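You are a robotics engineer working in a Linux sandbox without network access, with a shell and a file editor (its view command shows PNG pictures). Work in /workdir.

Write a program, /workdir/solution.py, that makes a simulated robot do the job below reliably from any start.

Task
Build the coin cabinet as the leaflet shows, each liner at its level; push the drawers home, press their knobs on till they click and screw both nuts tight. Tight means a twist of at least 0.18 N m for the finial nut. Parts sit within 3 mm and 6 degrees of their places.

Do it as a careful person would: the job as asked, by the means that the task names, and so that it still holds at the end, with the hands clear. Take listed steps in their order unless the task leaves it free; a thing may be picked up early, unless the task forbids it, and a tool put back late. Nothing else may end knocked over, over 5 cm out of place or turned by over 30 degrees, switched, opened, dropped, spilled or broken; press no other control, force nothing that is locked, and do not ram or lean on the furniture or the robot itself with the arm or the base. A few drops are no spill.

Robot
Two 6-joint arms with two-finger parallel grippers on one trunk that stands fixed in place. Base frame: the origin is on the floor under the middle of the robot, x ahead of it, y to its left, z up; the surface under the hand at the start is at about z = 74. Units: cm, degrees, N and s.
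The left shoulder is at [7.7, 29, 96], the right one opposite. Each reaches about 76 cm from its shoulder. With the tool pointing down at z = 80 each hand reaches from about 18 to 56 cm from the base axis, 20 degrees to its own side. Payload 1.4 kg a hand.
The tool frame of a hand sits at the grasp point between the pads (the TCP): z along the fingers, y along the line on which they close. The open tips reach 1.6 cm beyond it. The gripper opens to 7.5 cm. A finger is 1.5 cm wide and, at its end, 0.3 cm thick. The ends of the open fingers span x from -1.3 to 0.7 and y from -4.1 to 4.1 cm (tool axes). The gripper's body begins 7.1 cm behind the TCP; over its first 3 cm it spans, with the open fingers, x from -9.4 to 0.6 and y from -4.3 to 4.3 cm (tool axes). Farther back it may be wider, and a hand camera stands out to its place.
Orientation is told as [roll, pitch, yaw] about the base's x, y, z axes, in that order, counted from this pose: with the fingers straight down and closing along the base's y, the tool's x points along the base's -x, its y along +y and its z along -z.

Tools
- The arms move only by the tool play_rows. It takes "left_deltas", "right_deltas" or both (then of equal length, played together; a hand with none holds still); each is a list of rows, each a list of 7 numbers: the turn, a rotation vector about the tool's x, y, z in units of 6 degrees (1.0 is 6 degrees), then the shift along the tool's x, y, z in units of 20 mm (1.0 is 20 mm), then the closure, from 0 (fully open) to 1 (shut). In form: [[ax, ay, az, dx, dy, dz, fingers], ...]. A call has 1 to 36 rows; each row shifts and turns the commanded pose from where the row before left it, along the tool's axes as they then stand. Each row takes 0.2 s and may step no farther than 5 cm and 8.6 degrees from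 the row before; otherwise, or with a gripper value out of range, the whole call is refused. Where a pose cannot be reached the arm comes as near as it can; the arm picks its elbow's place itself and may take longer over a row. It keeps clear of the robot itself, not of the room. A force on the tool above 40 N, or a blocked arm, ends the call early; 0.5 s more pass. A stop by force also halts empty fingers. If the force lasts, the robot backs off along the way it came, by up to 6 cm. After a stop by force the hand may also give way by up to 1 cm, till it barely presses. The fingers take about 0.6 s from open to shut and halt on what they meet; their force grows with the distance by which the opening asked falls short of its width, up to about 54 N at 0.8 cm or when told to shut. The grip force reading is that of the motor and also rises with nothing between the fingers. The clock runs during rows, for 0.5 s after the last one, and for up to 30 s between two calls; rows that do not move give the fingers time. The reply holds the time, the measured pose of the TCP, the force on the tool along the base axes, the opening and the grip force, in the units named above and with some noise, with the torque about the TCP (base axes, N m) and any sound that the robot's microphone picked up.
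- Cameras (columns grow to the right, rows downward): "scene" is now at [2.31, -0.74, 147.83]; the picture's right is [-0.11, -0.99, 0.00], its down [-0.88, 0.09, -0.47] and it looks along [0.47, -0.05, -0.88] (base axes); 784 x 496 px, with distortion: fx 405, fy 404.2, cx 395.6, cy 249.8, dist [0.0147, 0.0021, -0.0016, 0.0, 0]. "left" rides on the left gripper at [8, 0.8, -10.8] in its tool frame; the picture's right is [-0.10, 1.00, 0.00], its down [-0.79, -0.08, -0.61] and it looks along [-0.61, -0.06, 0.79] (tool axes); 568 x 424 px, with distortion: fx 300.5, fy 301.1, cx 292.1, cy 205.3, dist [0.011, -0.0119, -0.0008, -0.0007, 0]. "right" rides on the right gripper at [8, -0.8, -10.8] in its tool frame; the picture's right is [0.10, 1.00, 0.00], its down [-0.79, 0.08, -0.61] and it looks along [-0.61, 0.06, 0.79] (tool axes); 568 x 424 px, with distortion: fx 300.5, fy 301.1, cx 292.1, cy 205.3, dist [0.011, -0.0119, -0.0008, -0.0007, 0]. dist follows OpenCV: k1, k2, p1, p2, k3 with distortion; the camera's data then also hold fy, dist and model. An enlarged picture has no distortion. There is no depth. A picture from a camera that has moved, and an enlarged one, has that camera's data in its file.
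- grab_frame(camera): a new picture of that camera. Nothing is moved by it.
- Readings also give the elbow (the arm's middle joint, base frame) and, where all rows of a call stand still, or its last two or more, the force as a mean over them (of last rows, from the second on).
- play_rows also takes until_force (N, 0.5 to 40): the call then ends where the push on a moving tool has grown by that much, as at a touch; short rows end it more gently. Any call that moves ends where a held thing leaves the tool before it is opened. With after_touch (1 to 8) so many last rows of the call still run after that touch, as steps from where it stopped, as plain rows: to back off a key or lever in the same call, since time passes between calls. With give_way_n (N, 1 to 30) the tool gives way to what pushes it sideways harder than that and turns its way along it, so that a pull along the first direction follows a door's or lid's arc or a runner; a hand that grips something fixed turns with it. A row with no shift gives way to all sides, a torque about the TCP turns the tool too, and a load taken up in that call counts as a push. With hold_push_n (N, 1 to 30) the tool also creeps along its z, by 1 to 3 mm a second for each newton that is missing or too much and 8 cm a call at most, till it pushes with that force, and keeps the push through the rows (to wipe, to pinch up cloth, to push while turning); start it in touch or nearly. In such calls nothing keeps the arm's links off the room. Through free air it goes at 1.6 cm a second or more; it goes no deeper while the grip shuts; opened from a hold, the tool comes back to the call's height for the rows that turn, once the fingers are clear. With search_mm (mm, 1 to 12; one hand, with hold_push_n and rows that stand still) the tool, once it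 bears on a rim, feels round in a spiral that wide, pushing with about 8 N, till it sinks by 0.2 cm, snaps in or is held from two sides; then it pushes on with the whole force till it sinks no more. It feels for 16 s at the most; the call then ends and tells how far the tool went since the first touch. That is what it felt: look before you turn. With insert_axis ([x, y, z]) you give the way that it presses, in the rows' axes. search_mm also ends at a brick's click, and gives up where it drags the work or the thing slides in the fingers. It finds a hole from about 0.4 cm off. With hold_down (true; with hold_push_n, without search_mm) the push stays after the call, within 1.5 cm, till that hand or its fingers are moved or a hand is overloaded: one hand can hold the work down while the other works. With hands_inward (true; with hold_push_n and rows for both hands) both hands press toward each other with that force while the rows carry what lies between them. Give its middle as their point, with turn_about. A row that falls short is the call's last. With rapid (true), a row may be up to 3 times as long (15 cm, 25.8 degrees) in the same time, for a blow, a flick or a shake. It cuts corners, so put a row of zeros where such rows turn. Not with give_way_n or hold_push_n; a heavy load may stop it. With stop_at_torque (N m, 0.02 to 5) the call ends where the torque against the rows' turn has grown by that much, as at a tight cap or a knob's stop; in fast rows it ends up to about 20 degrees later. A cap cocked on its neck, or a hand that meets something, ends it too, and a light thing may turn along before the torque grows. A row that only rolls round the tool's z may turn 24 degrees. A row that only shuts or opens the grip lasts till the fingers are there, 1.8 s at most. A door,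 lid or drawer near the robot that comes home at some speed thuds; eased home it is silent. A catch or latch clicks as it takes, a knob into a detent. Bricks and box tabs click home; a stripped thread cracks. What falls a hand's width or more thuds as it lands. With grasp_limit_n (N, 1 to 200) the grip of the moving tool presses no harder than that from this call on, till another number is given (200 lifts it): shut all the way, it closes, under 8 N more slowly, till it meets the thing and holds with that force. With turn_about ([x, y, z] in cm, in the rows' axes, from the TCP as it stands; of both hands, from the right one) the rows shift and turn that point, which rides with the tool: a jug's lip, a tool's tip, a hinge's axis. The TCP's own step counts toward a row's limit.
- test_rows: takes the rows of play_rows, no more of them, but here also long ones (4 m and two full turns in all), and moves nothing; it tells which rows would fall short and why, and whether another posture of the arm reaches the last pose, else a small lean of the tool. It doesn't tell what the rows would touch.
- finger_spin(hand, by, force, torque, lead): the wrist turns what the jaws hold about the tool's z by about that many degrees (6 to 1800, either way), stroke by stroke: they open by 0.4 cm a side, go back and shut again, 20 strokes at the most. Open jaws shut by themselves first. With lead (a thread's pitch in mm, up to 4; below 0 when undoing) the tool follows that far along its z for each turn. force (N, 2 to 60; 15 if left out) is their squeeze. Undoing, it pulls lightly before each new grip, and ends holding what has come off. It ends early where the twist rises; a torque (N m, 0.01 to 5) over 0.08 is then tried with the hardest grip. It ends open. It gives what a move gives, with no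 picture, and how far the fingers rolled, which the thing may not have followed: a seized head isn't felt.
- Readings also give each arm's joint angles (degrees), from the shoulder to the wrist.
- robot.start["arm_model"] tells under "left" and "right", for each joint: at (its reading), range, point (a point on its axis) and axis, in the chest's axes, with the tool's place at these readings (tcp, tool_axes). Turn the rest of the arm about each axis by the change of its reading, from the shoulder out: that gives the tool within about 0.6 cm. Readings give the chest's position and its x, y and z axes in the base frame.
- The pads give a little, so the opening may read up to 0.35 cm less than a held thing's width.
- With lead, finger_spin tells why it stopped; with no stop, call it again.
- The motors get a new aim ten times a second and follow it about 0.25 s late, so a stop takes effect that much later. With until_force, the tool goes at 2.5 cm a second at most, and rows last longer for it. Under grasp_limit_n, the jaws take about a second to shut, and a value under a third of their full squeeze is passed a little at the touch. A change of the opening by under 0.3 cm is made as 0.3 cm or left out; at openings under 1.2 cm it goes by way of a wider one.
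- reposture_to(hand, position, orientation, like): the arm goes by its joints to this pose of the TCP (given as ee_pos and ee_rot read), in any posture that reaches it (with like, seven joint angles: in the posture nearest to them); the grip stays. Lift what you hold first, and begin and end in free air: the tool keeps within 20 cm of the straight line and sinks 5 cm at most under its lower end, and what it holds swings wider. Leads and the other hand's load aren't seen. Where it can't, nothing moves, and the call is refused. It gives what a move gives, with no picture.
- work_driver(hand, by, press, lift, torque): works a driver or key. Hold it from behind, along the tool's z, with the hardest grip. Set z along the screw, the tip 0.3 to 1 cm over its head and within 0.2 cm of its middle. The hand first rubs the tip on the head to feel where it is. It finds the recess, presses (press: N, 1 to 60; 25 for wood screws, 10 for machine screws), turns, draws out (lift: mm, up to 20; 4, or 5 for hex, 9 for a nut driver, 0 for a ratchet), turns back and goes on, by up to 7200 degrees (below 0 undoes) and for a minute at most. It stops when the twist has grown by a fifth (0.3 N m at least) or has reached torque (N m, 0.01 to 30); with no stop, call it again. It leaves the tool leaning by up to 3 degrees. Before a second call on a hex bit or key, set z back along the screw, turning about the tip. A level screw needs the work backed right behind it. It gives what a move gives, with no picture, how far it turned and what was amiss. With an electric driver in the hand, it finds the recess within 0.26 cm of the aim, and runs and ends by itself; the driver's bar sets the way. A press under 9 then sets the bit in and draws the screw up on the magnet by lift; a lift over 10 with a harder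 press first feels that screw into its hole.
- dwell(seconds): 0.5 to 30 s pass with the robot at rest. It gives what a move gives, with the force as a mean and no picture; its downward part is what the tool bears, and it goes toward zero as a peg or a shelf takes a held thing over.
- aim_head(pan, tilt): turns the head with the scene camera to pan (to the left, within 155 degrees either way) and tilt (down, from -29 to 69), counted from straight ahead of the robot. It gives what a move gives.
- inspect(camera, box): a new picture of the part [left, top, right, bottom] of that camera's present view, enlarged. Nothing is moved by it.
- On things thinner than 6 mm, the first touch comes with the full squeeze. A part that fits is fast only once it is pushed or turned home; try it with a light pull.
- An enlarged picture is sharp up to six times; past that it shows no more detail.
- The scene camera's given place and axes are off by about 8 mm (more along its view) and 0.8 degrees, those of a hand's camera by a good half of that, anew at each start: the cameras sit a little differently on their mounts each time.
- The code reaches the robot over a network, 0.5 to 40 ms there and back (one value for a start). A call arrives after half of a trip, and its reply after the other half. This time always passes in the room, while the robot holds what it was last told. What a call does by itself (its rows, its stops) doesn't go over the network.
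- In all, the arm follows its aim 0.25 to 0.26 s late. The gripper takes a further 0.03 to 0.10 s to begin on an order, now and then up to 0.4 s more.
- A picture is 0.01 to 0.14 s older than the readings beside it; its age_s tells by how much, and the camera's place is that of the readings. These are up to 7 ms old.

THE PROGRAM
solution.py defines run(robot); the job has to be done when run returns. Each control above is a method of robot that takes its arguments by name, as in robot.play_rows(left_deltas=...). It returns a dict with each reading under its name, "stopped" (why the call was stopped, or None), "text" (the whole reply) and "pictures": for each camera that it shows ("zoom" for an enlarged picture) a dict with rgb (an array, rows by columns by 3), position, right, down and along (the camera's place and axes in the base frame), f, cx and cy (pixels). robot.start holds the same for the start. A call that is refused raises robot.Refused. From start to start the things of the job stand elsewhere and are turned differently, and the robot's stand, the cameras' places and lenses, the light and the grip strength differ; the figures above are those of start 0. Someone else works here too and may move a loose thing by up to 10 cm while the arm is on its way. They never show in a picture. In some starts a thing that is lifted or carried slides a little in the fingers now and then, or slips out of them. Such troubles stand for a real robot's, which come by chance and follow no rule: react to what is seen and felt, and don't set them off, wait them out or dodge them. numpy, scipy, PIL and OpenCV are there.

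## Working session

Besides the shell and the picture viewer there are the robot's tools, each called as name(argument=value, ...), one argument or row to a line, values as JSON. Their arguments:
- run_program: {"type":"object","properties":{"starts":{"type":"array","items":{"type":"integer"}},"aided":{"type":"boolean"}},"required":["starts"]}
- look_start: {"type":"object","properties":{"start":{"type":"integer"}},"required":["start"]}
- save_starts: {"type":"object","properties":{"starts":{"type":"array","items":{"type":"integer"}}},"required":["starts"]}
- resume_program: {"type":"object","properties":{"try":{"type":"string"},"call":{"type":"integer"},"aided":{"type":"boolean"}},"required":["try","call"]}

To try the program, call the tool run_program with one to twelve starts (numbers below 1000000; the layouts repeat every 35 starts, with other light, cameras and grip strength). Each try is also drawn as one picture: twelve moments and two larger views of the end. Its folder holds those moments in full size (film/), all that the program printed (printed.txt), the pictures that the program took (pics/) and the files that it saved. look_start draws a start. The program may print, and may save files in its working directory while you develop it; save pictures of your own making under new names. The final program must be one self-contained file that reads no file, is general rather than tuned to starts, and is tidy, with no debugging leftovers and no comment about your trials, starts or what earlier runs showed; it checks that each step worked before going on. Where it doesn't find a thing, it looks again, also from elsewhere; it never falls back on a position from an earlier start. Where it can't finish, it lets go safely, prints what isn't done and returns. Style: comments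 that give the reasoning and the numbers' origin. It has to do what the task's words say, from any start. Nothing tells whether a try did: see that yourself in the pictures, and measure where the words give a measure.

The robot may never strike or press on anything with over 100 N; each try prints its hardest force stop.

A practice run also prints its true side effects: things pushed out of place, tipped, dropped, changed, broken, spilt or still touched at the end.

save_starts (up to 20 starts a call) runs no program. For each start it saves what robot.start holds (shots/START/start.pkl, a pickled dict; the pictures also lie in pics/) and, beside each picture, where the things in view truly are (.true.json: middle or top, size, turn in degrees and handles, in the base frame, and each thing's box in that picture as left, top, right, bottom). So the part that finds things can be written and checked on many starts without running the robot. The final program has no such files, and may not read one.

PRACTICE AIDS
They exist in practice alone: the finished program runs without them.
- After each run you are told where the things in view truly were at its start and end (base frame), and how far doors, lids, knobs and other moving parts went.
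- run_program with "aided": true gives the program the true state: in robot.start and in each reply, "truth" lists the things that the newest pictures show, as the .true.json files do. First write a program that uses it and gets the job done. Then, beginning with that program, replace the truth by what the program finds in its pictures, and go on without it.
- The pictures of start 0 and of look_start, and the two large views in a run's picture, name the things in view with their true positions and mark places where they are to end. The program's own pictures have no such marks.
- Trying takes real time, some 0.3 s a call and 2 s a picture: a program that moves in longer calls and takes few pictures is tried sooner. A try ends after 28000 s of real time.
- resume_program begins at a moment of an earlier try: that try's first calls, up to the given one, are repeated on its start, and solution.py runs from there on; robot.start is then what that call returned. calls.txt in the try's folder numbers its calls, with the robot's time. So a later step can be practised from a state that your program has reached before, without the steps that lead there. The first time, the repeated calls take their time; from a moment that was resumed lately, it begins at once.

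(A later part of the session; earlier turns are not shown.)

```bash
cd /workdir; cat src/e_find.py src/f_plan.py
```

```text
# ---------------------------------------------------------------------------
# Finding things with no idea where they are: the head's pictures are redrawn as seen from
# straight above, and each part's upper face is tried at every place and turn.
# ---------------------------------------------------------------------------
MAP_CORNER, MAP_SIZE, MAP_STEP, POOL = np.array([12.0, -64.0]), (720, 1280), 0.1, 4
# Colours as log(red / green), log(blue / green) and log(green), less those of the table top,
# which takes out the light's and the camera's cast.
COLOURS = {'mahogany': (0.37, 0.0, -0.72), 'tray': (-0.13, 0.2, 0.0), 'green': (-0.76, -0.05, -0.27),
           'red': (0.73, 0.19, -0.9), 'blue': (-0.53, 0.75, -0.57), 'orange': (0.34, -0.47, -0.38)}
# For each kind: the height of the face that is searched for, and its colour.
FACES = {'left tray': (TRAY_HEIGHT, 'tray'), 'right tray': (TRAY_HEIGHT, 'tray'), 'plinth': (PLINTH_HEIGHT, 'mahogany'),
         'top': (TOP_THICKNESS, 'mahogany'), 'left side': (SIDE_HEIGHT, 'mahogany'), 'right side': (SIDE_HEIGHT, 'mahogany'),
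         'back': (11.5, None), 'drawer': (1.2, None), 'board': (4.0, 'mahogany'),
         **{colour: (0.55, colour) for colour in WELL_RADII}}


def log_colour(rgb):
    red, green, blue = np.moveaxis(np.log(np.asarray(rgb, np.float32) + 4), -1, 0)
    return np.stack([red - green, blue - green, green], -1)


def likeness(colour, name):
    return np.exp(-0.5 * (((colour - np.float32(COLOURS[name])) / np.float32((0.1, 0.1, 0.5))) ** 2).sum(-1))


def cell_of(xy):
    return (np.asarray(xy)[..., :2] - MAP_CORNER) / MAP_STEP


def fill_hull(image, pixels, value=1):
    """Paint the convex hull of (column, row) points."""
    hull = cv2.convexHull(np.rint(np.clip(pixels, -5000, 5000) * 8).astype(np.int32))
    cv2.fillConvexPoly(image, hull, value, cv2.LINE_8, 3)


class Overview:
    """The head camera's pictures of the whole table, coarsest first."""

    def __init__(self, views):
        self.views, self.eye = views, views[0].camera.world[:3, 3]
        self.maps, self.table = {}, 0
        colour = self.from_above(TABLE_Z)[::5, ::5].reshape(-1, 3)
        wood = (colour[:, 0] > 0.15) & (colour[:, 0] < 0.55) & (colour[:, 1] < -0.25) & (colour[:, 2] > 4.2)
        self.maps, self.table = {}, np.median(colour[wood], 0)

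    def from_above(self, level):
        level = round(level, 1)
        if level not in self.maps:
            # The way from the table into a picture is smooth: it is worked out at every 8th cell.
            cells = np.moveaxis(np.mgrid[3.5:MAP_SIZE[0]:8, 3.5:MAP_SIZE[1]:8], 0, -1)
            points = np.dstack([cells * MAP_STEP + MAP_CORNER, np.full(cells.shape[:2], level)])
            rgb = np.zeros(MAP_SIZE + (3,), np.uint8)
            for view in self.views:
                pixels = cv2.resize(view.project(points)[0].astype(np.float32), MAP_SIZE[::-1])
                shown = cv2.remap(view.usable, pixels, None, cv2.INTER_NEAREST) > 0
                np.copyto(rgb, view.sample(view.rgb, pixels), where=shown[..., None])
            self.maps[level] = np.where(rgb.any(2, keepdims=True), log_colour(rgb) - self.table, np.float32(0))
        return self.maps[level]

    def flattened(self, points, level):
        """The cells, as (column, row), on which points fall in the view from above."""
        return cell_of(self.eye + (points - self.eye) * ((level - self.eye[2]) / (points[:, 2:] - self.eye[2])))[:, ::-1]

    def layers(self, level, material):
        """Pooled maps of edges in 8 directions, then of the material, then of its absence."""
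        colour = self.from_above(level)
        smooth = cv2.GaussianBlur(colour * np.float32((1.5, 1.5, 1)), (0, 0), 1.0)
        dx, dy = (cv2.Sobel(smooth, -1, *order, scale=1 / 8) for order in ((0, 1), (1, 0)))
        xx, yy, xy = ((a * b) @ np.ones(3, np.float32) for a, b in ((dx, dx), (dy, dy), (dx, dy)))
        layers = []
        for k in range(8):
            c, s = math.cos(k * np.pi / 8), math.sin(k * np.pi / 8)
            across, along = s * s * xx - 2 * s * c * xy + c * c * yy, c * c * xx + 2 * s * c * xy + s * s * yy
            edge = np.clip((np.sqrt(np.abs(across)) - np.sqrt(np.abs(along)) - 0.015) / 0.04, 0, 1)
            layers.append(cv2.dilate(edge, np.ones((7, 7))))
        like = cv2.blur(likeness(colour, material), (5, 5)) if material else 0 * xx
        return np.rint(100 * np.array(layers + [like, 1 - like])[:, ::POOL, ::POOL]).astype(np.int16)

    def guesses(self, kind, foot, yaws, count, near=None):
        """The poses at which the kind's upper face matches best, within near = (point, radius)."""
        shape, (height, material) = SHAPES[kind], FACES[kind]
        on_face = np.flatnonzero(np.abs(shape.points[:, 2] - height) < 1e-6)
        on_face = on_face[np.linspace(0, len(on_face) - 1, 90).astype(int)]
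        lo, hi = shape.points[on_face, :2].min(0), shape.points[on_face, :2].max(0)
        inset = np.minimum(0.8, (hi - lo) / 2)
        rim = np.array([(a, b) for a in np.linspace(0, 1, 9) for b in np.linspace(0, 1, 9) if {a, b} & {0, 1}])
        spots = np.vstack([shape.points[on_face, :2], lo + inset + rim * (hi - lo - 2 * inset), lo - 0.8 + rim * (hi - lo + 1.6)])
        headings = np.arctan2(shape.along[on_face, 1], shape.along[on_face, 0])
        pad = 66
        layers = np.pad(self.layers(foot + height, material), ((0, 0), (pad, pad), (pad, pad)))
        rows, columns = np.array(MAP_SIZE) // POOL
        scores = np.zeros((len(yaws), rows, columns), np.int16)
        for score, yaw in zip(scores, np.radians(yaws)):
            cells = np.rint(spots @ turn(yaw * EZ)[:2, :2].T / (MAP_STEP * POOL)).astype(int) + pad
            which = np.r_[np.rint((headings + yaw) * 8 / np.pi).astype(int) % 8, [8] * len(rim), [9] * len(rim)]
            for k, (i, j) in zip(which, cells):
                score += layers[k, i:i + rows, j:j + columns]
        places = np.moveaxis(np.mgrid[:rows, :columns], 0, -1) * MAP_STEP * POOL + MAP_CORNER
        if near is not None:
            scores[:, np.linalg.norm(places - near[0][:2], axis=-1) > near[1]] = 0
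        found = []
        for _ in range(count):
            k, i, j = np.unravel_index(scores.argmax(), scores.shape)
            found.append(flat_pose(*places[i, j], foot, yaws[k]))
            scores[np.abs(wrap(yaws - yaws[k])) < 15, max(i - 4, 0):i + 5, max(j - 4, 0):j + 5] = 0
        return found

    def coloured(self, part):
        """Whether a liner has its own colour; the other parts are told apart by their shapes."""
        if part.kind not in WELL_RADII:
            return True
        spots = [(x, y, 0.55) for x in (-3.5, -0.8, 0.8, 3.5) for y in (-4.5, -1.7, 1.7, 4.5)]
        view = self.views[0]
        colour = log_colour(view.sample(view.rgb, view.project(at(part.world, spots))[0])) - self.table
        return max(WELL_RADII, key=lambda name: likeness(colour, name).sum()) == part.kind

    def brass(self, level, known):
        """How much each cell looks like brass: as red as the table, far less blue, and not dark."""
        colour = cv2.GaussianBlur(self.from_above(level), (0, 0), 0.8)
        mask = np.clip((-colour[..., 1] - 0.15) / 0.2, 0, 1) * np.clip((0.3 - colour[..., 0]) / 0.08, 0, 1)
        mask *= colour[..., 2] > -1.2
        # The glints are white; they lie inside the patches.
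        mask = cv2.morphologyEx(mask, cv2.MORPH_CLOSE, cv2.getStructuringElement(cv2.MORPH_ELLIPSE, (7, 7)))
        for body in known:
            for lo, hi in zip(body.shape.lo, body.shape.hi):
                fill_hull(mask, self.flattened(at(body.world, corners(lo - 0.1, hi + 0.1)), level), 0)
        return mask

    def silhouette(self, body, level, corner, size):
        patch = np.zeros(size, np.float32)
        ring = np.array([(math.cos(a), math.sin(a), 0) for a in np.linspace(0, 2 * np.pi, 16, endpoint=False)])
        rings = [self.flattened(at(body.world, r * ring + z * EZ), level) - corner[::-1] for z, r in body.shape.profile]
        for a, b in zip(rings, rings[1:]):
            fill_hull(patch, np.vstack([a, b]))
        return patch

    def explain(self, mask, level, body):
        """Shift a round part onto the brass near it. Returns how well they agree, from 0 to 1."""
        corner = np.rint(self.flattened(at(body.T, [(0, 0, 0.8)]), level)[0, ::-1]).astype(int) - 30
        patch = self.silhouette(body, level, corner, (61, 61))
        window = cv2.getRectSubPix(mask, (77, 77), tuple(float(c) for c in corner[::-1] + 30))
        # Brass just outside of the silhouette speaks against it as much as a gap inside.
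        halo = cv2.dilate(patch, cv2.getStructuringElement(cv2.MORPH_ELLIPSE, (13, 13))) - patch
        inside, outside = (cv2.matchTemplate(window, image, cv2.TM_CCORR) for image in (patch, halo))
        _, agreement, _, (j, i) = cv2.minMaxLoc(inside / (patch.sum() + outside))
        body.T = shifted(body.T, (np.array([i, j, 8]) - 8) * MAP_STEP)
        return agreement


def sheet_corners(view, table):
    """The leaflet's corners in the picture, clockwise from the top left: the topmost large white patch."""
    colour = log_colour(cv2.blur(view.rgb, (2, 2))) - table
    white = (colour[..., 1] > 0.25) & (colour[..., 2] > -0.1) & (np.abs(colour[..., 0] + 0.15) < 0.2) & (view.usable > 0)
    white = cv2.morphologyEx(white.astype(np.uint8), cv2.MORPH_OPEN, np.ones((3, 3)))
    outlines = cv2.findContours(cv2.dilate(white, np.ones((2, 2))), cv2.RETR_EXTERNAL, cv2.CHAIN_APPROX_SIMPLE)[0]
    large = [o for o in outlines if cv2.contourArea(o) > 3000]
    if not large:
        return None
    hull = cv2.convexHull(min(large, key=lambda o: o[:, 0, 1].min()))
    quad = cv2.approxPolyN(hull.astype(np.float32), 4).reshape(4, 2)
    return quad[np.argsort(np.arctan2(*(quad - quad.mean(0)).T[::-1]))]


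# The leaflet is an A3 sheet that leans back by 30 degrees. The parts boxes of its steps 4 to 7
# show each level's liner at these places, in cm from the top left corner.
SHEET, SHEET_LEAN = (42.0, 29.7), 30
LINER_ICONS = ((29.2, 3.9), (37.3, 3.9), (4.9, 12.6), (13.0, 12.6))


def liner_order(view, quad):
    """The liners' colours from the lowest drawer up; quad holds the sheet's corners in the view."""
    H = cv2.getPerspectiveTransform(np.float32([(0, 0), (1, 0), (1, 1), (0, 1)]) * np.float32(SHEET), np.float32(quad))
    # Hue and strength of the printed colours against the white paper, as in log_colour.
    prints = {'green': (-0.7, -0.2), 'red': (1.0, 0.0), 'blue': (-0.5, 0.55), 'orange': (0.55, -0.7)}
    match = []
    for icon in LINER_ICONS:
        spots = np.dstack(np.meshgrid(np.linspace(-1.1, 0.9, 21), np.linspace(-0.8, 0.8, 17))) + icon
        colour = log_colour(view.sample(view.rgb, cv2.perspectiveTransform(spots, H))).reshape(-1, 3)
        tint = colour[:, :2] - np.median(colour[:, :2], 0)
        tint = tint[np.argsort(-np.linalg.norm(tint, axis=1))[:25]].mean(0)
        match.append(unit(list(prints.values())) @ unit(tint))
    levels, colours = linear_sum_assignment(match, maximize=True)
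    sure = np.array(match)[levels, colours].min() > 0.6
    return [list(prints)[k] for k in colours] if sure else None
# ---------------------------------------------------------------------------
# Keeping clear: the arm is a cloud of balls (x, y, z, radius), the room a set of boxes.
# The hand's sizes come from the data sheet and from its outline in the head's camera.
# ---------------------------------------------------------------------------
FULL_OPENING, FINGERTIP = 7.5, 1.6
# A finger is a wedge with a flat inner face. Per z of the tool: x from, x to, thickness.
FINGER = np.array([(-6.5, -9.4, 1.0, 2.7), (-5, -9.2, 0.9, 2.4), (-4, -6.2, 0.85, 2.0), (-3, -4.6, 0.8, 1.5),
                   (-1.5, -3.2, 0.72, 0.9), (0, -2.1, 0.68, 0.55), (FINGERTIP, -0.8, 0.65, 0.3)])
TRAVEL_MARGIN = 1.3     # cm; the soft arm trails its path by up to a centimetre
JOINT_REACH = np.array([0.75, 0.75, 0.65, 0.4, 0.3, 0.2])    # cm that a degree of each joint moves the hand


def finger_balls():
    balls = []
    for z in 1.45 - np.cumsum(np.r_[0, np.linspace(0.3, 0.8, 14)]):
        lo, hi, thickness = (np.interp(z, FINGER[:, 0], FINGER[:, k]) for k in (1, 2, 3))
        r = thickness / 2
        balls += [(x, r, z, r) for x in spaced(lo + r, hi - r, max(0.5, 1.5 * r))]
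        if r > 0.4:
            balls += [(x, thickness - 0.2, z, 0.2) for x in (lo + 0.2, hi - 0.2)]
    return np.array(balls)


def palm_balls():
    rail = [(x, y, -7.5, 1.25) for x in spaced(-8.5, 0.2, 1.5) for y in spaced(-3.6, 3.6, 1.5)]
    motor = [(-4.4, 0, z, 3.1) for z in (-10.5, -12.5, -14.5)] + [(-8.2, y, -9.6, 1.7) for y in both(0.7)]
    camera = [(x, 0, -12.3, 1.9) for x in (0, 2.2, 4.4, 6.6)] + [(9.0, y, -12.1, 2.1) for y in both(0.8)]
    return np.array(rail + motor + camera)


FINGER_BALLS, PALM_BALLS = finger_balls(), palm_balls()
# The links' balls as weights on the skeleton's points, and their radii with a margin.
LINK_WEIGHTS = np.vstack([np.linspace(a, b, n + 1)[1:] for a, b, n in zip(np.eye(5), np.eye(5)[1:], (6, 7, 2, 1))])
LINK_RADII = np.repeat([5.0, 4.8, 4.2, 4.0], (6, 7, 2, 1))
# The robot's own parts: the plate that carries the arms, the head's mast and the arms' feet. The robot cuts
# a move short where these balls round the hand would meet them; the sizes are those that test_rows tells.
PLATE, MAST = ((-25, 16.5), both(43.6), (79, 86.5)), ((-10, 9), both(9), (60, 155))
TRUNK = Body('trunk', slab(*PLATE))
for spans in (MAST, ((-1, 13), (23, 37), (86, 103)), ((-1, 13), (-37, -23), (86, 103))):
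    TRUNK.shape.solid(*spans)
GUARD_BALLS = np.array([(x, k * y, z, r) for k in both(1) for x, y, z, r in (
    (0, 3.6, 1.8, 1.2), (-1.1, 3.4, -2, 2.6), (-0.6, 5.1, -5.5, 2.2), (-7.2, 4.1, -6.6, 3.2), (-4.5, 0, -11.8, 2.8), (8.4, 0, -12, 2.1))])


def hand_balls(opening):
    finger = FINGER_BALLS + (0, opening / 2, 0, 0)
    return np.vstack([finger, finger * (1, -1, 1, 1), PALM_BALLS])


def skin(body, frame):
    """Points on the faces of the body's boxes, as balls in the given frame."""
    points = []
    for lo, hi in zip(body.shape.lo, body.shape.hi):
        grid = np.stack(np.meshgrid(*[spaced(a, b, 1.2) for a, b in zip(lo, hi)]), -1).reshape(-1, 3)
        points.append(grid[((grid == lo) | (grid == hi)).any(1)])
    points = at(inv(frame) @ body.world, np.vstack(points))
    return np.c_[points, np.zeros(len(points))]


def placed(balls, T):
    """The balls' centres at each of the poses, as (poses, balls, 3)."""
    return balls[:, :3] @ np.swapaxes(T[:, :3, :3], 1, 2) + T[:, None, :3, 3]


def clearance(centres, radii, bodies, cap=TRAVEL_MARGIN):
    """For each set of centres, the least gap between its balls and the bodies, up to cap."""
    points, radius = centres.reshape(-1, 3), np.tile(radii, len(centres))
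    low, high = np.ascontiguousarray(points.T) - radius - cap, np.ascontiguousarray(points.T) + radius + cap
    lowest, highest = low.min(1), high.max(1)
    gaps = np.full(len(points), cap)
    for body in bodies:
        T = body.world
        box = at(T, body.shape.corners)
        lo, hi = box.min(0), box.max(0)
        if np.all(lowest < hi) and np.all(highest > lo):
            near = np.flatnonzero(np.all(low < hi[:, None], 0) & np.all(high > lo[:, None], 0))
            if len(near):
                distance = box_distance(at(inv(T), points[near]), body.shape.lo, body.shape.hi).min(1)
                gaps[near] = np.minimum(gaps[near], distance - radius[near])
    return gaps.reshape(centres.shape[:2]).min(1)


class Limb:
    """An arm's geometry, with what the cameras have shown about the errors of its readings.

    The errors are a twist of the arm's base (cm, radians), a fixed offset of each joint and a
    second offset of each that changes as the arm moves (degrees). Postures are readings.
    """
    DRIFT = np.array([0.08, 0.12, 0.12, 0.35, 0.35, 0.35])

    def __init__(self, side):
        self.side, self.base = side, np.array([6.0, 30.0 * side, 96.0])
        self.errors = np.zeros(18)
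        self.doubt = block_diag(spread((1.2, 1.2, 0.6), 0.8), np.diag(np.r_[[0.5] * 3, [2.5] * 3, self.DRIFT] ** 2))
        self.q, self.opening, self.other = np.zeros(6), FULL_OPENING, None
        # After mishaps: how much more room the trunk is given (cm), and the postures in which they came about.
        self.shyness, self.taboos = 0.0, []

    def mounting(self, errors):
        return nudged(pose(self.base), errors[:6]) @ pose(-self.base)

    def forward(self, q, errors=None):
        """The skeleton's points and the tool's pose as they truly are at the readings q."""
        errors = self.errors if errors is None else errors
        joints, T = skeleton(q + errors[6:12] + errors[12:], self.base)
        return at(self.mounting(errors), joints), self.mounting(errors) @ T

    def backward(self, T):
        return posture(inv(self.mounting(self.errors)) @ T, self.base, self.errors[6:12] + self.errors[12:])

    def balls(self):
        """The whole arm where it is now, without the small balls of the fingers' upper corners."""
        joints, T = self.forward(self.q)
        hand = hand_balls(self.opening)
        hand = hand[hand[:, 3] != 0.2]
        return np.vstack([at(T, hand[:, :3]), LINK_WEIGHTS @ joints]), np.r_[hand[:, 3], LINK_RADII]

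    def room(self, q, bodies, opening, cargo=None, wary=True):
        """The clearance at each posture from the bodies and, if wary, from the other arm."""
        joints, T = self.forward(q)
        hand = hand_balls(opening) if cargo is None else np.vstack([hand_balls(opening), cargo])
        centres, radii = np.hstack([placed(hand, T), LINK_WEIGHTS @ joints]), np.r_[hand[:, 3], LINK_RADII]
        room = np.minimum(clearance(centres, radii, bodies), clearance(placed(GUARD_BALLS, T), GUARD_BALLS[:, 3] + self.shyness, [TRUNK]))
        if wary:
            theirs, sizes = self.other.balls()
            reach = radii + sizes.max() + TRAVEL_MARGIN
            i, j = np.nonzero(np.all((centres > theirs.min(0) - reach[:, None]) & (centres < theirs.max(0) + reach[:, None]), 2))
            if len(i):
                np.minimum.at(room, i, (cdist(centres[i, j], theirs) - sizes).min(1) - radii[j] - 0.7)
        return room

    def unlucky(self, q):
        """How much each posture is like those in which the present step has failed, 1 for each that it equals."""
        return sum(np.exp(-np.sum(((q - taboo) / (10, 10, 10, 20, 20, 20)) ** 2, -1)) for taboo in self.taboos) + 0 * q[..., 0]

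    def route(self, goal, bodies, opening, cargo=None, upright=None):
        """Postures that lead from here to the goal through free air, or None.

        upright is a direction in the tool's frame that has to stay within 25 degrees of straight up.
        """
        ends = np.array([self.q, goal])
        end_places, end_room = self.forward(ends)[1][:, :3, 3], self.room(ends, bodies, opening, cargo)

        def free(q):
            T = self.forward(q)[1]
            # The full margin is asked for only away from the two ends, which may be tight.
            need = np.minimum((end_room + slope * cdist(T[:, :3, 3], end_places)).min(1), margin) - 0.05
            level = upright is None or (T[:, 2, :3] @ upright > math.cos(math.radians(25)))
            return (self.room(q, bodies, opening, cargo) >= need) & level

        def advance(a, b):
            """The farthest posture on the way from a to b that can be come to, and whether it is b."""
            q = spaced(a * JOINT_REACH, b * JOINT_REACH, 0.8) / JOINT_REACH
            for i in range(1, len(q), 12):
                good = free(q[i:i + 12])
                if not good.all():
                    return q[max(0, i + good.argmin() - 3)], False
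            return b, True

        def grow(tree, target):
            """A tree is a list of ways from its root; the one that ends nearest to the target is carried on."""
            way = tree[cdist([target * JOINT_REACH], [w[-1] * JOINT_REACH for w in tree]).argmin()]
            end, arrived = advance(way[-1], target)
            if np.abs(end - way[-1]).max() > 0.1:
                tree += [way + [(way[-1] + end) / 2], way + [(way[-1] + end) / 2, end]]
                way = tree[-1]
            return way, arrived

        def sample(scatter):
            """A posture near the straight way, with the hand drawn back and raised."""
            while True:
                q = ends[0] + np.clip(rng.uniform(-0.3, 1.3), 0, 1) * (ends[1] - ends[0]) + scatter * rng.normal(size=6)
                T = self.forward(q)[1]
                if upright is not None:
                    T[:3, :3] = shortest_turn(T[:3, :3] @ upright, EZ) @ T[:3, :3]
                inward = unit((self.base - T[:3, 3]) * (1, 1, 0))
                q, slack = self.backward(shifted(T, rng.random(3) ** 2 @ [22 * EZ, -10 * T[:3, 2], 15 * inward]))
                if slack > 2 or rng.random() < 0.02:
                    return np.clip(q, JOINT_LOW + 2, JOINT_HIGH - 2)

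        slope, margin = 0.2, TRAVEL_MARGIN
        if advance(*ends)[1]:
            return ends
        # Two trees grow from the ends, by turns toward a random posture and toward each other.
        rng, trees = np.random.default_rng(0), [[[q]] for q in ends]
        for i in range(600):
            if i == 80:
                slope, margin = 0.05, 0.7 * TRAVEL_MARGIN
            mine = grow(trees[i % 2], sample(min(i / 6, 25)))[0]
            theirs, met = grow(trees[1 - i % 2], mine[-1])
            if met:
                rest, way = (mine + theirs[::-1])[::1 - 2 * (i % 2)], [ends[0]]
                while len(rest) > 1:
                    rest = rest[next(k for k in range(len(rest) - 1, 0, -1) if k == 1 or advance(rest[0], rest[k])[1]):]
                    way.append(rest[0])
                return np.array(way)
        return None
```

```bash
cd /workdir; cat src/g_arm.py; cat src/y_run.py; cat dev/prelude.py
```

```text
# ---------------------------------------------------------------------------
# Driving an arm
# ---------------------------------------------------------------------------
TIPS = ((0, 0, FINGERTIP), (0, 0, -2), (-2, 0, 0))      # points that span the pads


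class Trouble(Exception):
    """Something did not go as planned; the step may be tried again."""


def finger_outline():
    """The edges of the open fingers that the hand's own camera sees against the room."""
    s = Shape()
    s.step = 0.1
    inner = [(-3.933, 0, -3), (-2.987, 0, -1.5), (-2.06, 0, 0), (-0.652, 0, 1.6), (0.519, 0, 1.6)]
    outer = [(0.519 + 0.046 * (FINGERTIP - z), y, z) for z, y in
             ((1.6, 0.203), (0.3, 0.412), (-1, 0.557), (-2.3, 0.981), (-3.6, 1.481), (-4.9, 1.949))]
    for hand, chain in itertools.product(both(1), (inner, outer)):
        points = (np.array(chain) + (0, 3.805, 0)) * (1, hand, 1)
            s.edge(a, b)
    return s


def read_pose(reply, name):
    R = Rotation.from_euler('xyz', reply[name + '_ee_rot'], degrees=True).as_matrix()
    return pose(reply[name + '_ee_pos'], R @ np.diag([-1.0, 1, -1]))


class Arm(Limb):
    # N m for each degree by which a joint is held off its aim, from pressing on the table.
    STIFFNESS = np.array([5.0, 6.0, 5.0, 0.5, 0.32, 0.19])

    def __init__(self, robot, name, side):
        super().__init__(side)
        self.robot, self.name, self.closure = robot, name, 0.0
        self.held, self.grip, self.heard = None, None, ''
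        self.tool = Body(name + ' hand')
        self.q = self.aim = posture(read_pose(robot.start, name), self.base)[0]
        self.read(robot.start)
        # The camera's true place on the hand shows in where it sees the fingers.
        picture = robot.start['pictures'][name]
        self.camera = Body(name + ' camera', None, inv(read_pose(robot.start, name)) @ camera_pose(picture),
                           spread(0.5, 0.5), self.tool)
        dark = np.clip(picture['rgb'].max(2, keepdims=True), 55, 120).repeat(3, 2)
        fit([View({**picture, 'rgb': dark}, self.camera)], [Body('fingers', finger_outline(), parent=self.tool)],
            [self.camera], [])

    def read(self, reply):
        q = posture(read_pose(reply, self.name), self.base)[0]
        kept = np.r_[np.ones(12), np.full(6, math.exp(-np.abs(q - self.q) @ JOINT_REACH / 40))]
        self.errors = self.errors * kept
        self.doubt = self.doubt * np.outer(kept, kept) + np.diag((1 - kept ** 2) * np.r_[np.zeros(12), self.DRIFT ** 2])
        self.q, self.opening = q, reply[self.name + '_opening']
        self.force = np.array(reply.get(self.name + '_mean force', reply[self.name + '_wrist_force']))
        self.torque = np.array(reply[self.name + '_torque'])
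        self.tool.T = self.forward(q)[1]

    def expect(self):
        """Make ready for a fit: how unsure the hand's pose is. Returns its slopes by the errors."""
        T = self.tool.T = self.forward(self.q)[1]
        J = np.array([gap(self.forward(self.q, self.errors + 1e-4 * e)[1], T) for e in np.eye(18)]).T / 1e-4
        self.doubt[12:, 12:] += np.diag((0.25 * self.DRIFT) ** 2)
        self.tool.cov = J @ self.doubt @ J.T
        return J

    def learn(self, J):
        """Carry the pose that a fit found for the hand over into the errors (a Kalman step)."""
        gain = self.doubt @ J.T @ np.linalg.inv(self.tool.cov)
        self.errors = self.errors + gain @ gap(self.tool.T, self.forward(self.q)[1])
        self.doubt = self.doubt - gain @ (self.tool.cov - self.tool.found_cov) @ gain.T
        self.tool.T = self.forward(self.q)[1]

    def view(self, points=None):
        """A picture from the hand's camera, enlarged round the points if there are any."""
        if points is None:
            view = self.wide = View(self.robot.grab_frame(camera=self.name)['pictures'][self.name], self.camera)
        else:
            view = enlarged(self.robot, self.name, self.wide, points)
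        solids = [corners((-9.4, -4.5, -8.5), (1.1, 4.5, -6.5))]
        for hand, pair in itertools.product(both(1), zip(FINGER, FINGER[1:])):
            solids.append([(x, hand * (self.opening / 2 + y), z) for z, lo, hi, t in pair for x in (lo, hi) for y in (0, t)])
        for solid in solids:
            view.cover(at(self.tool.T, solid))
        view.usable = cv2.erode(view.usable, np.ones((5, 5)))
        view.cover_balls(*self.other.balls())
        return view

    def rows(self, aims):
        T = skeleton(np.vstack([self.aim, aims]), self.base)[1]
        steps = [inv(A) @ B for A, B in zip(T, T[1:])]
        self.aim = np.array(aims[-1])
        return [[float(v) for v in (*np.degrees(rotvec(D)) / 6, *D[:3, 3] / 2, self.closure)] for D in steps]

    def holds(self):
        """Whether the fingers are still as far apart as the held part is wide; the pads give by up to 0.35 cm."""
        return self.held is not None and self.opening > max(self.grip.width - 0.4, self.grip.width / 3)

    def heed(self, reply):
        """Take in the readings after a move. Returns why it was stopped, if it was."""
        self.read(reply)
        self.other.read(reply)
        self.heard += str(reply.get('heard', ''))
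        # A row that is out of reach also ends the call.
        stopped = reply['stopped'] or next((f'fell short in {why}' for key, why in reply.items() if 'out of reach' in key), None)
        if stopped:
            self.aim = self.q
            self.shyness += 0.5 * ("robot's body" in stopped)
        return stopped

    def play(self, aims, **options):
        """Run through the aims, one a row. A stop is trouble, unless the held part has only shifted in the fingers."""
        while len(aims):
            stopped, done = self.heed(self.robot.play_rows(**{self.name + '_deltas': self.rows(aims[:36])}, **options)), 36
            if stopped:
                row = re.search(r'row (\d+).*left the tool', stopped)
                if not (row and self.holds()):
                    raise Trouble(f'the {self.name} arm {stopped}')
                done = int(row[1])
            aims = np.vstack([self.paced([aims[done - 1]], 6), *aims[done:]]) if stopped else aims[done:]

    def twist(self, way, torque):
        """Turn through the postures, one a row, from where the hand is. Returns whether the torque grew by so much."""
        self.aim = way[0]
        stopped = self.heed(self.robot.play_rows(**{self.name + '_deltas': self.rows(way[1:])}, stop_at_torque=torque))
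        if stopped and 'torque' not in stopped:
            raise Trouble(f'the {self.name} arm {stopped}')
        return bool(stopped)

    def paced(self, way, speed, start=None):
        """Aims, one a row, that run from the present aim through the postures at speed (cm/s)."""
        way = np.vstack([self.aim if start is None else start, way])
        fine = np.vstack([way[:1]] + [np.linspace(a, b, 2 + int(np.abs(b - a).max()))[1:] for a, b in zip(way, way[1:])])
        T = skeleton(fine, self.base)[1]
        shift = np.linalg.norm(np.diff(T[:, :3, 3], axis=0), axis=1)
        angle = np.degrees(Rotation.from_matrix(T[1:, :3, :3] @ np.swapaxes(T[:-1, :3, :3], 1, 2)).magnitude())
        # A row lasts 0.2 s and may turn by 8.6 degrees. The first and last rows are shorter.
        clock = np.r_[0, np.cumsum(np.maximum(shift / (0.2 * speed), angle / min(8, speed)) + 1e-9)]
        for n in itertools.count(1):
            share = np.minimum(1, np.minimum(np.arange(1, n + 1), np.arange(n, 0, -1)) / 2.5)
            if share.sum() >= clock[-1]:
                times = np.cumsum(share) * clock[-1] / share.sum()
                return np.array([np.interp(times, clock, joint) for joint in fine.T]).T

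    def follow(self, way, speed=18):
        """Run through the postures in free air, slowing down at each so as not to cut its corner."""
        # At rest in free air a joint stays within its friction of the aim; if not, the aim is misjudged.
        if np.any(np.abs(self.aim - self.q) > (0.7, 0.9, 0.9, 1.5, 1.5, 1.5)):
            self.aim = self.q
        aims = np.vstack([self.aim] + [self.paced([b], speed, a) for a, b in zip([self.aim, *way], way)])
        try:
            self.play(aims[1:])
        except Trouble:
            # The way that it came is known to be free.
            k = (np.abs(aims - self.q) @ JOINT_REACH).argmin()
            if k > 1 and (self.holds() or not self.held):
                self.play(self.paced(aims[max(k - 4, 0):k - 1][::-1], 6))
            raise

    def relax(self):
        """Take the aim back to where the arm is, so that it presses on nothing."""
        self.play(self.paced([self.q], 6))

    def reach(self, poses):
        q, slack = self.backward(np.array(poses))
        if np.min(slack) < -1:
            raise Trouble(f'the {self.name} arm cannot reach there')
        return q

    def slide(self, T, speed=6):
        """Go straight to the pose, keeping the lag by which the arm now trails its aim."""
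        self.play(self.paced(self.reach(line(self.tool.T, T)) + self.aim - self.q, speed))

    def miss(self, T, points):
        """How far the worst of the points (in the tool's frame) lies from where T would put it."""
        return np.linalg.norm(at(T, points) - at(self.tool.T, points), axis=1).max()

    def settle(self, T, points=TIPS, within=0.07, tries=6):
        """Creep onto the pose. The joints stick and slip by a millimetre, so this takes a few goes."""
        if self.miss(T, points) > 5:
            raise Trouble(f'the {self.name} hand is far from where it should be')
        if self.miss(T, points) > 0.5:
            self.slide(T)
        for _ in range(tries):
            if self.miss(T, points) < within:
                break
            self.play(self.paced([self.aim + 0.7 * (self.reach(T) - self.q)], 6))

    def lead(self, force, point):
        """By how much the aim has to lead for the hand to exert the force (N) at a point."""
        T, local = self.tool.T, at(inv(self.tool.T), point)
        moves = (at_many(self.forward(self.q + 1e-3 * np.eye(6))[1], local) - at(T, local)) / math.radians(1e-3)
        return moves @ force / 100 / self.STIFFNESS

    def softness(self, direction, point):
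        """By how many cm the point gives way for each newton along the direction."""
        ahead = self.forward(self.q + self.lead(direction, point))[1]
        return (at(ahead @ inv(self.tool.T), point) - point) @ direction

    def open_to(self, opening, **options):
        self.closure = float(np.clip(1 - opening / FULL_OPENING, 0, 1))
        self.play([self.aim], **options)


def at_many(T, point):
    return T[:, :3, :3] @ point + T[:, :3, 3]


def enlarged(robot, name, view, points):
    """A new picture of that part of the view in which the points lie."""
    pixels = np.clip(view.project(np.asarray(points))[0], 0, view.size)
    middle, span = (pixels.max(0) + pixels.min(0)) / 2, np.ptp(pixels, axis=0)
    # Enlarging stays sharp up to six times.
    half = view.size * np.clip((span / view.size).max() + 0.02, 1 / 6, 1) / 2
    middle = np.clip(middle, half, view.size - half)
    box = [int(c) for c in (*(middle - half), *(middle + half))]
    return View(robot.inspect(camera=name, box=box)['pictures']['zoom'], view.camera)
def run(robot):
    job, resume = dev_job(robot)
    for name, step in job.steps():
        if resume and name != resume:
            continue
        resume = None
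        checkpoint(job, name)
        if name == STOP:
            return
        try:
            if not job.attempt(name, step):
                print('not done:', name)
                break
        except Exception:
            log(traceback.format_exc())
            print('failed at', name, traceback.format_exc()[-200:])
            return
    else:
        print('all done')
    checkpoint(job, 'end')
    job.finish()
import os, traceback, glob, copy
np.set_printoptions(precision=2, suppress=True, linewidth=200)
_log = open('dbg.txt', 'w'); _t0 = time.time(); _snaps = [0]
def log(*a):
    _log.write(' '.join(map(str, a)) + '\n'); _log.flush()
def _draw(view, bodies, blockers):
    im = view.rgb[..., ::-1].copy(); im[view.usable == 0] = im[view.usable == 0] // 4 * 3 + np.uint8([40, 0, 0])
    for b in bodies:
        t = Trace(view, b, blockers, 4)
        if not t.count: continue
        way, w = t.match(1.0)
        for p, a, c in zip(t.pixels, way, w):
            cv2.circle(im, tuple(int(v) for v in np.rint(p * 16)), 12, (0, 255, 0) if abs(a) < 1.2 and c > 0.15 else (255, 0, 255), -1, cv2.LINE_AA, 4)
    return im
def snap(views, seen, things):
    _snaps[0] += 1
    if SNAPS:
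        os.makedirs('s', exist_ok=True)
        ims = [_draw(v, seen, things) for v in views]; h = max(i.shape[0] for i in ims)
        cv2.imwrite('s/%03d.jpg' % _snaps[0], np.hstack([np.pad(i, ((0, h - i.shape[0]), (0, 0), (0, 0))) for i in ims]), [1, 88])
    return '#%d c%d' % (_snaps[0], _R.calls)
class Counted:
    def __init__(s, robot): s.r = robot; s.calls = 0; s.start = robot.start; s.Refused = robot.Refused; s.last = None
    def __getattr__(s, name):
        f = getattr(s.r, name)
        def call(**k):
            out = f(**k); s.calls += 1
            if name not in ('grab_frame', 'inspect'):
                s.last = out
                extra = {n: v for n, v in out.items() if n not in s.start and not n.endswith('mean force') and n not in ('truth',) and 'joints allow' not in n and n != 'stops so far'}
                if out['stopped'] or extra: log('      REPLY', name, out['stopped'], extra)
            return out
        return call
class _P(pickle.Pickler):
    def persistent_id(s, o):
        if isinstance(o, Counted): return 'robot'
        for k, v in SHAPES.items():
            if o is v: return 'shape ' + k
        if isinstance(o, Body) or isinstance(o, Shape) or isinstance(o, Limb) or isinstance(o, View) or isinstance(o, Bench): pass
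    def reducer_override(s, o):
        if isinstance(o, type) and globals().get(o.__name__) is o and o.__module__ == __name__: return _cls, (o.__name__,)
        if isinstance(o, View): return _view, (cv2.imencode('.jpg', o.rgb, [1, 97])[1], cv2.imencode('.png', o.usable)[1]), {k: v for k, v in o.__dict__.items() if k not in ('rgb', 'tone', 'usable')}
        return NotImplemented
import types
_m = types.ModuleType('_devmod'); sys.modules['_devmod'] = _m
def _cls(name): return globals()[name]
_cls.__module__ = '_devmod'; _m._cls = _cls
def _view(rgb, usable):
    v = View.__new__(View); v.rgb = cv2.imdecode(rgb, 1); v.usable = cv2.imdecode(usable, 0)
    v.tone = np.log(cv2.GaussianBlur(v.rgb.astype(np.float32), (0, 0), 0.7) + 25.0); return v
_view.__module__ = '_devmod'; _m._view = _view
def dump(job, *args):
    if SNAPS:
        os.makedirs('s', exist_ok=True); keep = job.grips; job.grips = None
        _P(open('s/%03d.pkl' % (_snaps[0] + 1), 'wb')).dump((job, args)); job.grips = keep
class _U(pickle.Unpickler):
    def persistent_load(s, k): return _R if k == 'robot' else SHAPES[k[6:]]
def checkpoint(job, name):
    keep = job.grips, getattr(job, 'views', None); job.grips = job.views = None
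    _P(open('ck_%s.pkl' % name.replace(' ', '_'), 'wb')).dump((job, _R.calls))
    job.grips, job.views = keep
    log('=== CHECKPOINT', name, 'call', _R.calls, 'real %.0f' % (time.time() - _t0), 't', _R.last and _R.last['t'])
def dev_job(robot):
    global _R
    _R = Counted(robot)
    if not RESUME: return Job(_R), None
    job, _R.calls = _U(open(RESUME, 'rb')).load(); job.grips = grip_table()
    job.fixtures['wall'].shape = slab(both(70), (-60, -32), (0, 100))
    for a in job.arms:
        a.heard = ''; a.taboos = []; a.shyness = getattr(a, 'shyness', 0.0)
    job.fixtures['plate'].shape = slab(*PLATE)
    if not hasattr(job, 'homes'):
        job.note_trays()
        for h, t in zip(job.holders, job.trays.values()): h.T, h.parent = np.eye(4), t
    return job, RESTEP or os.path.basename(RESUME)[3:-4].replace('_', ' ')
```

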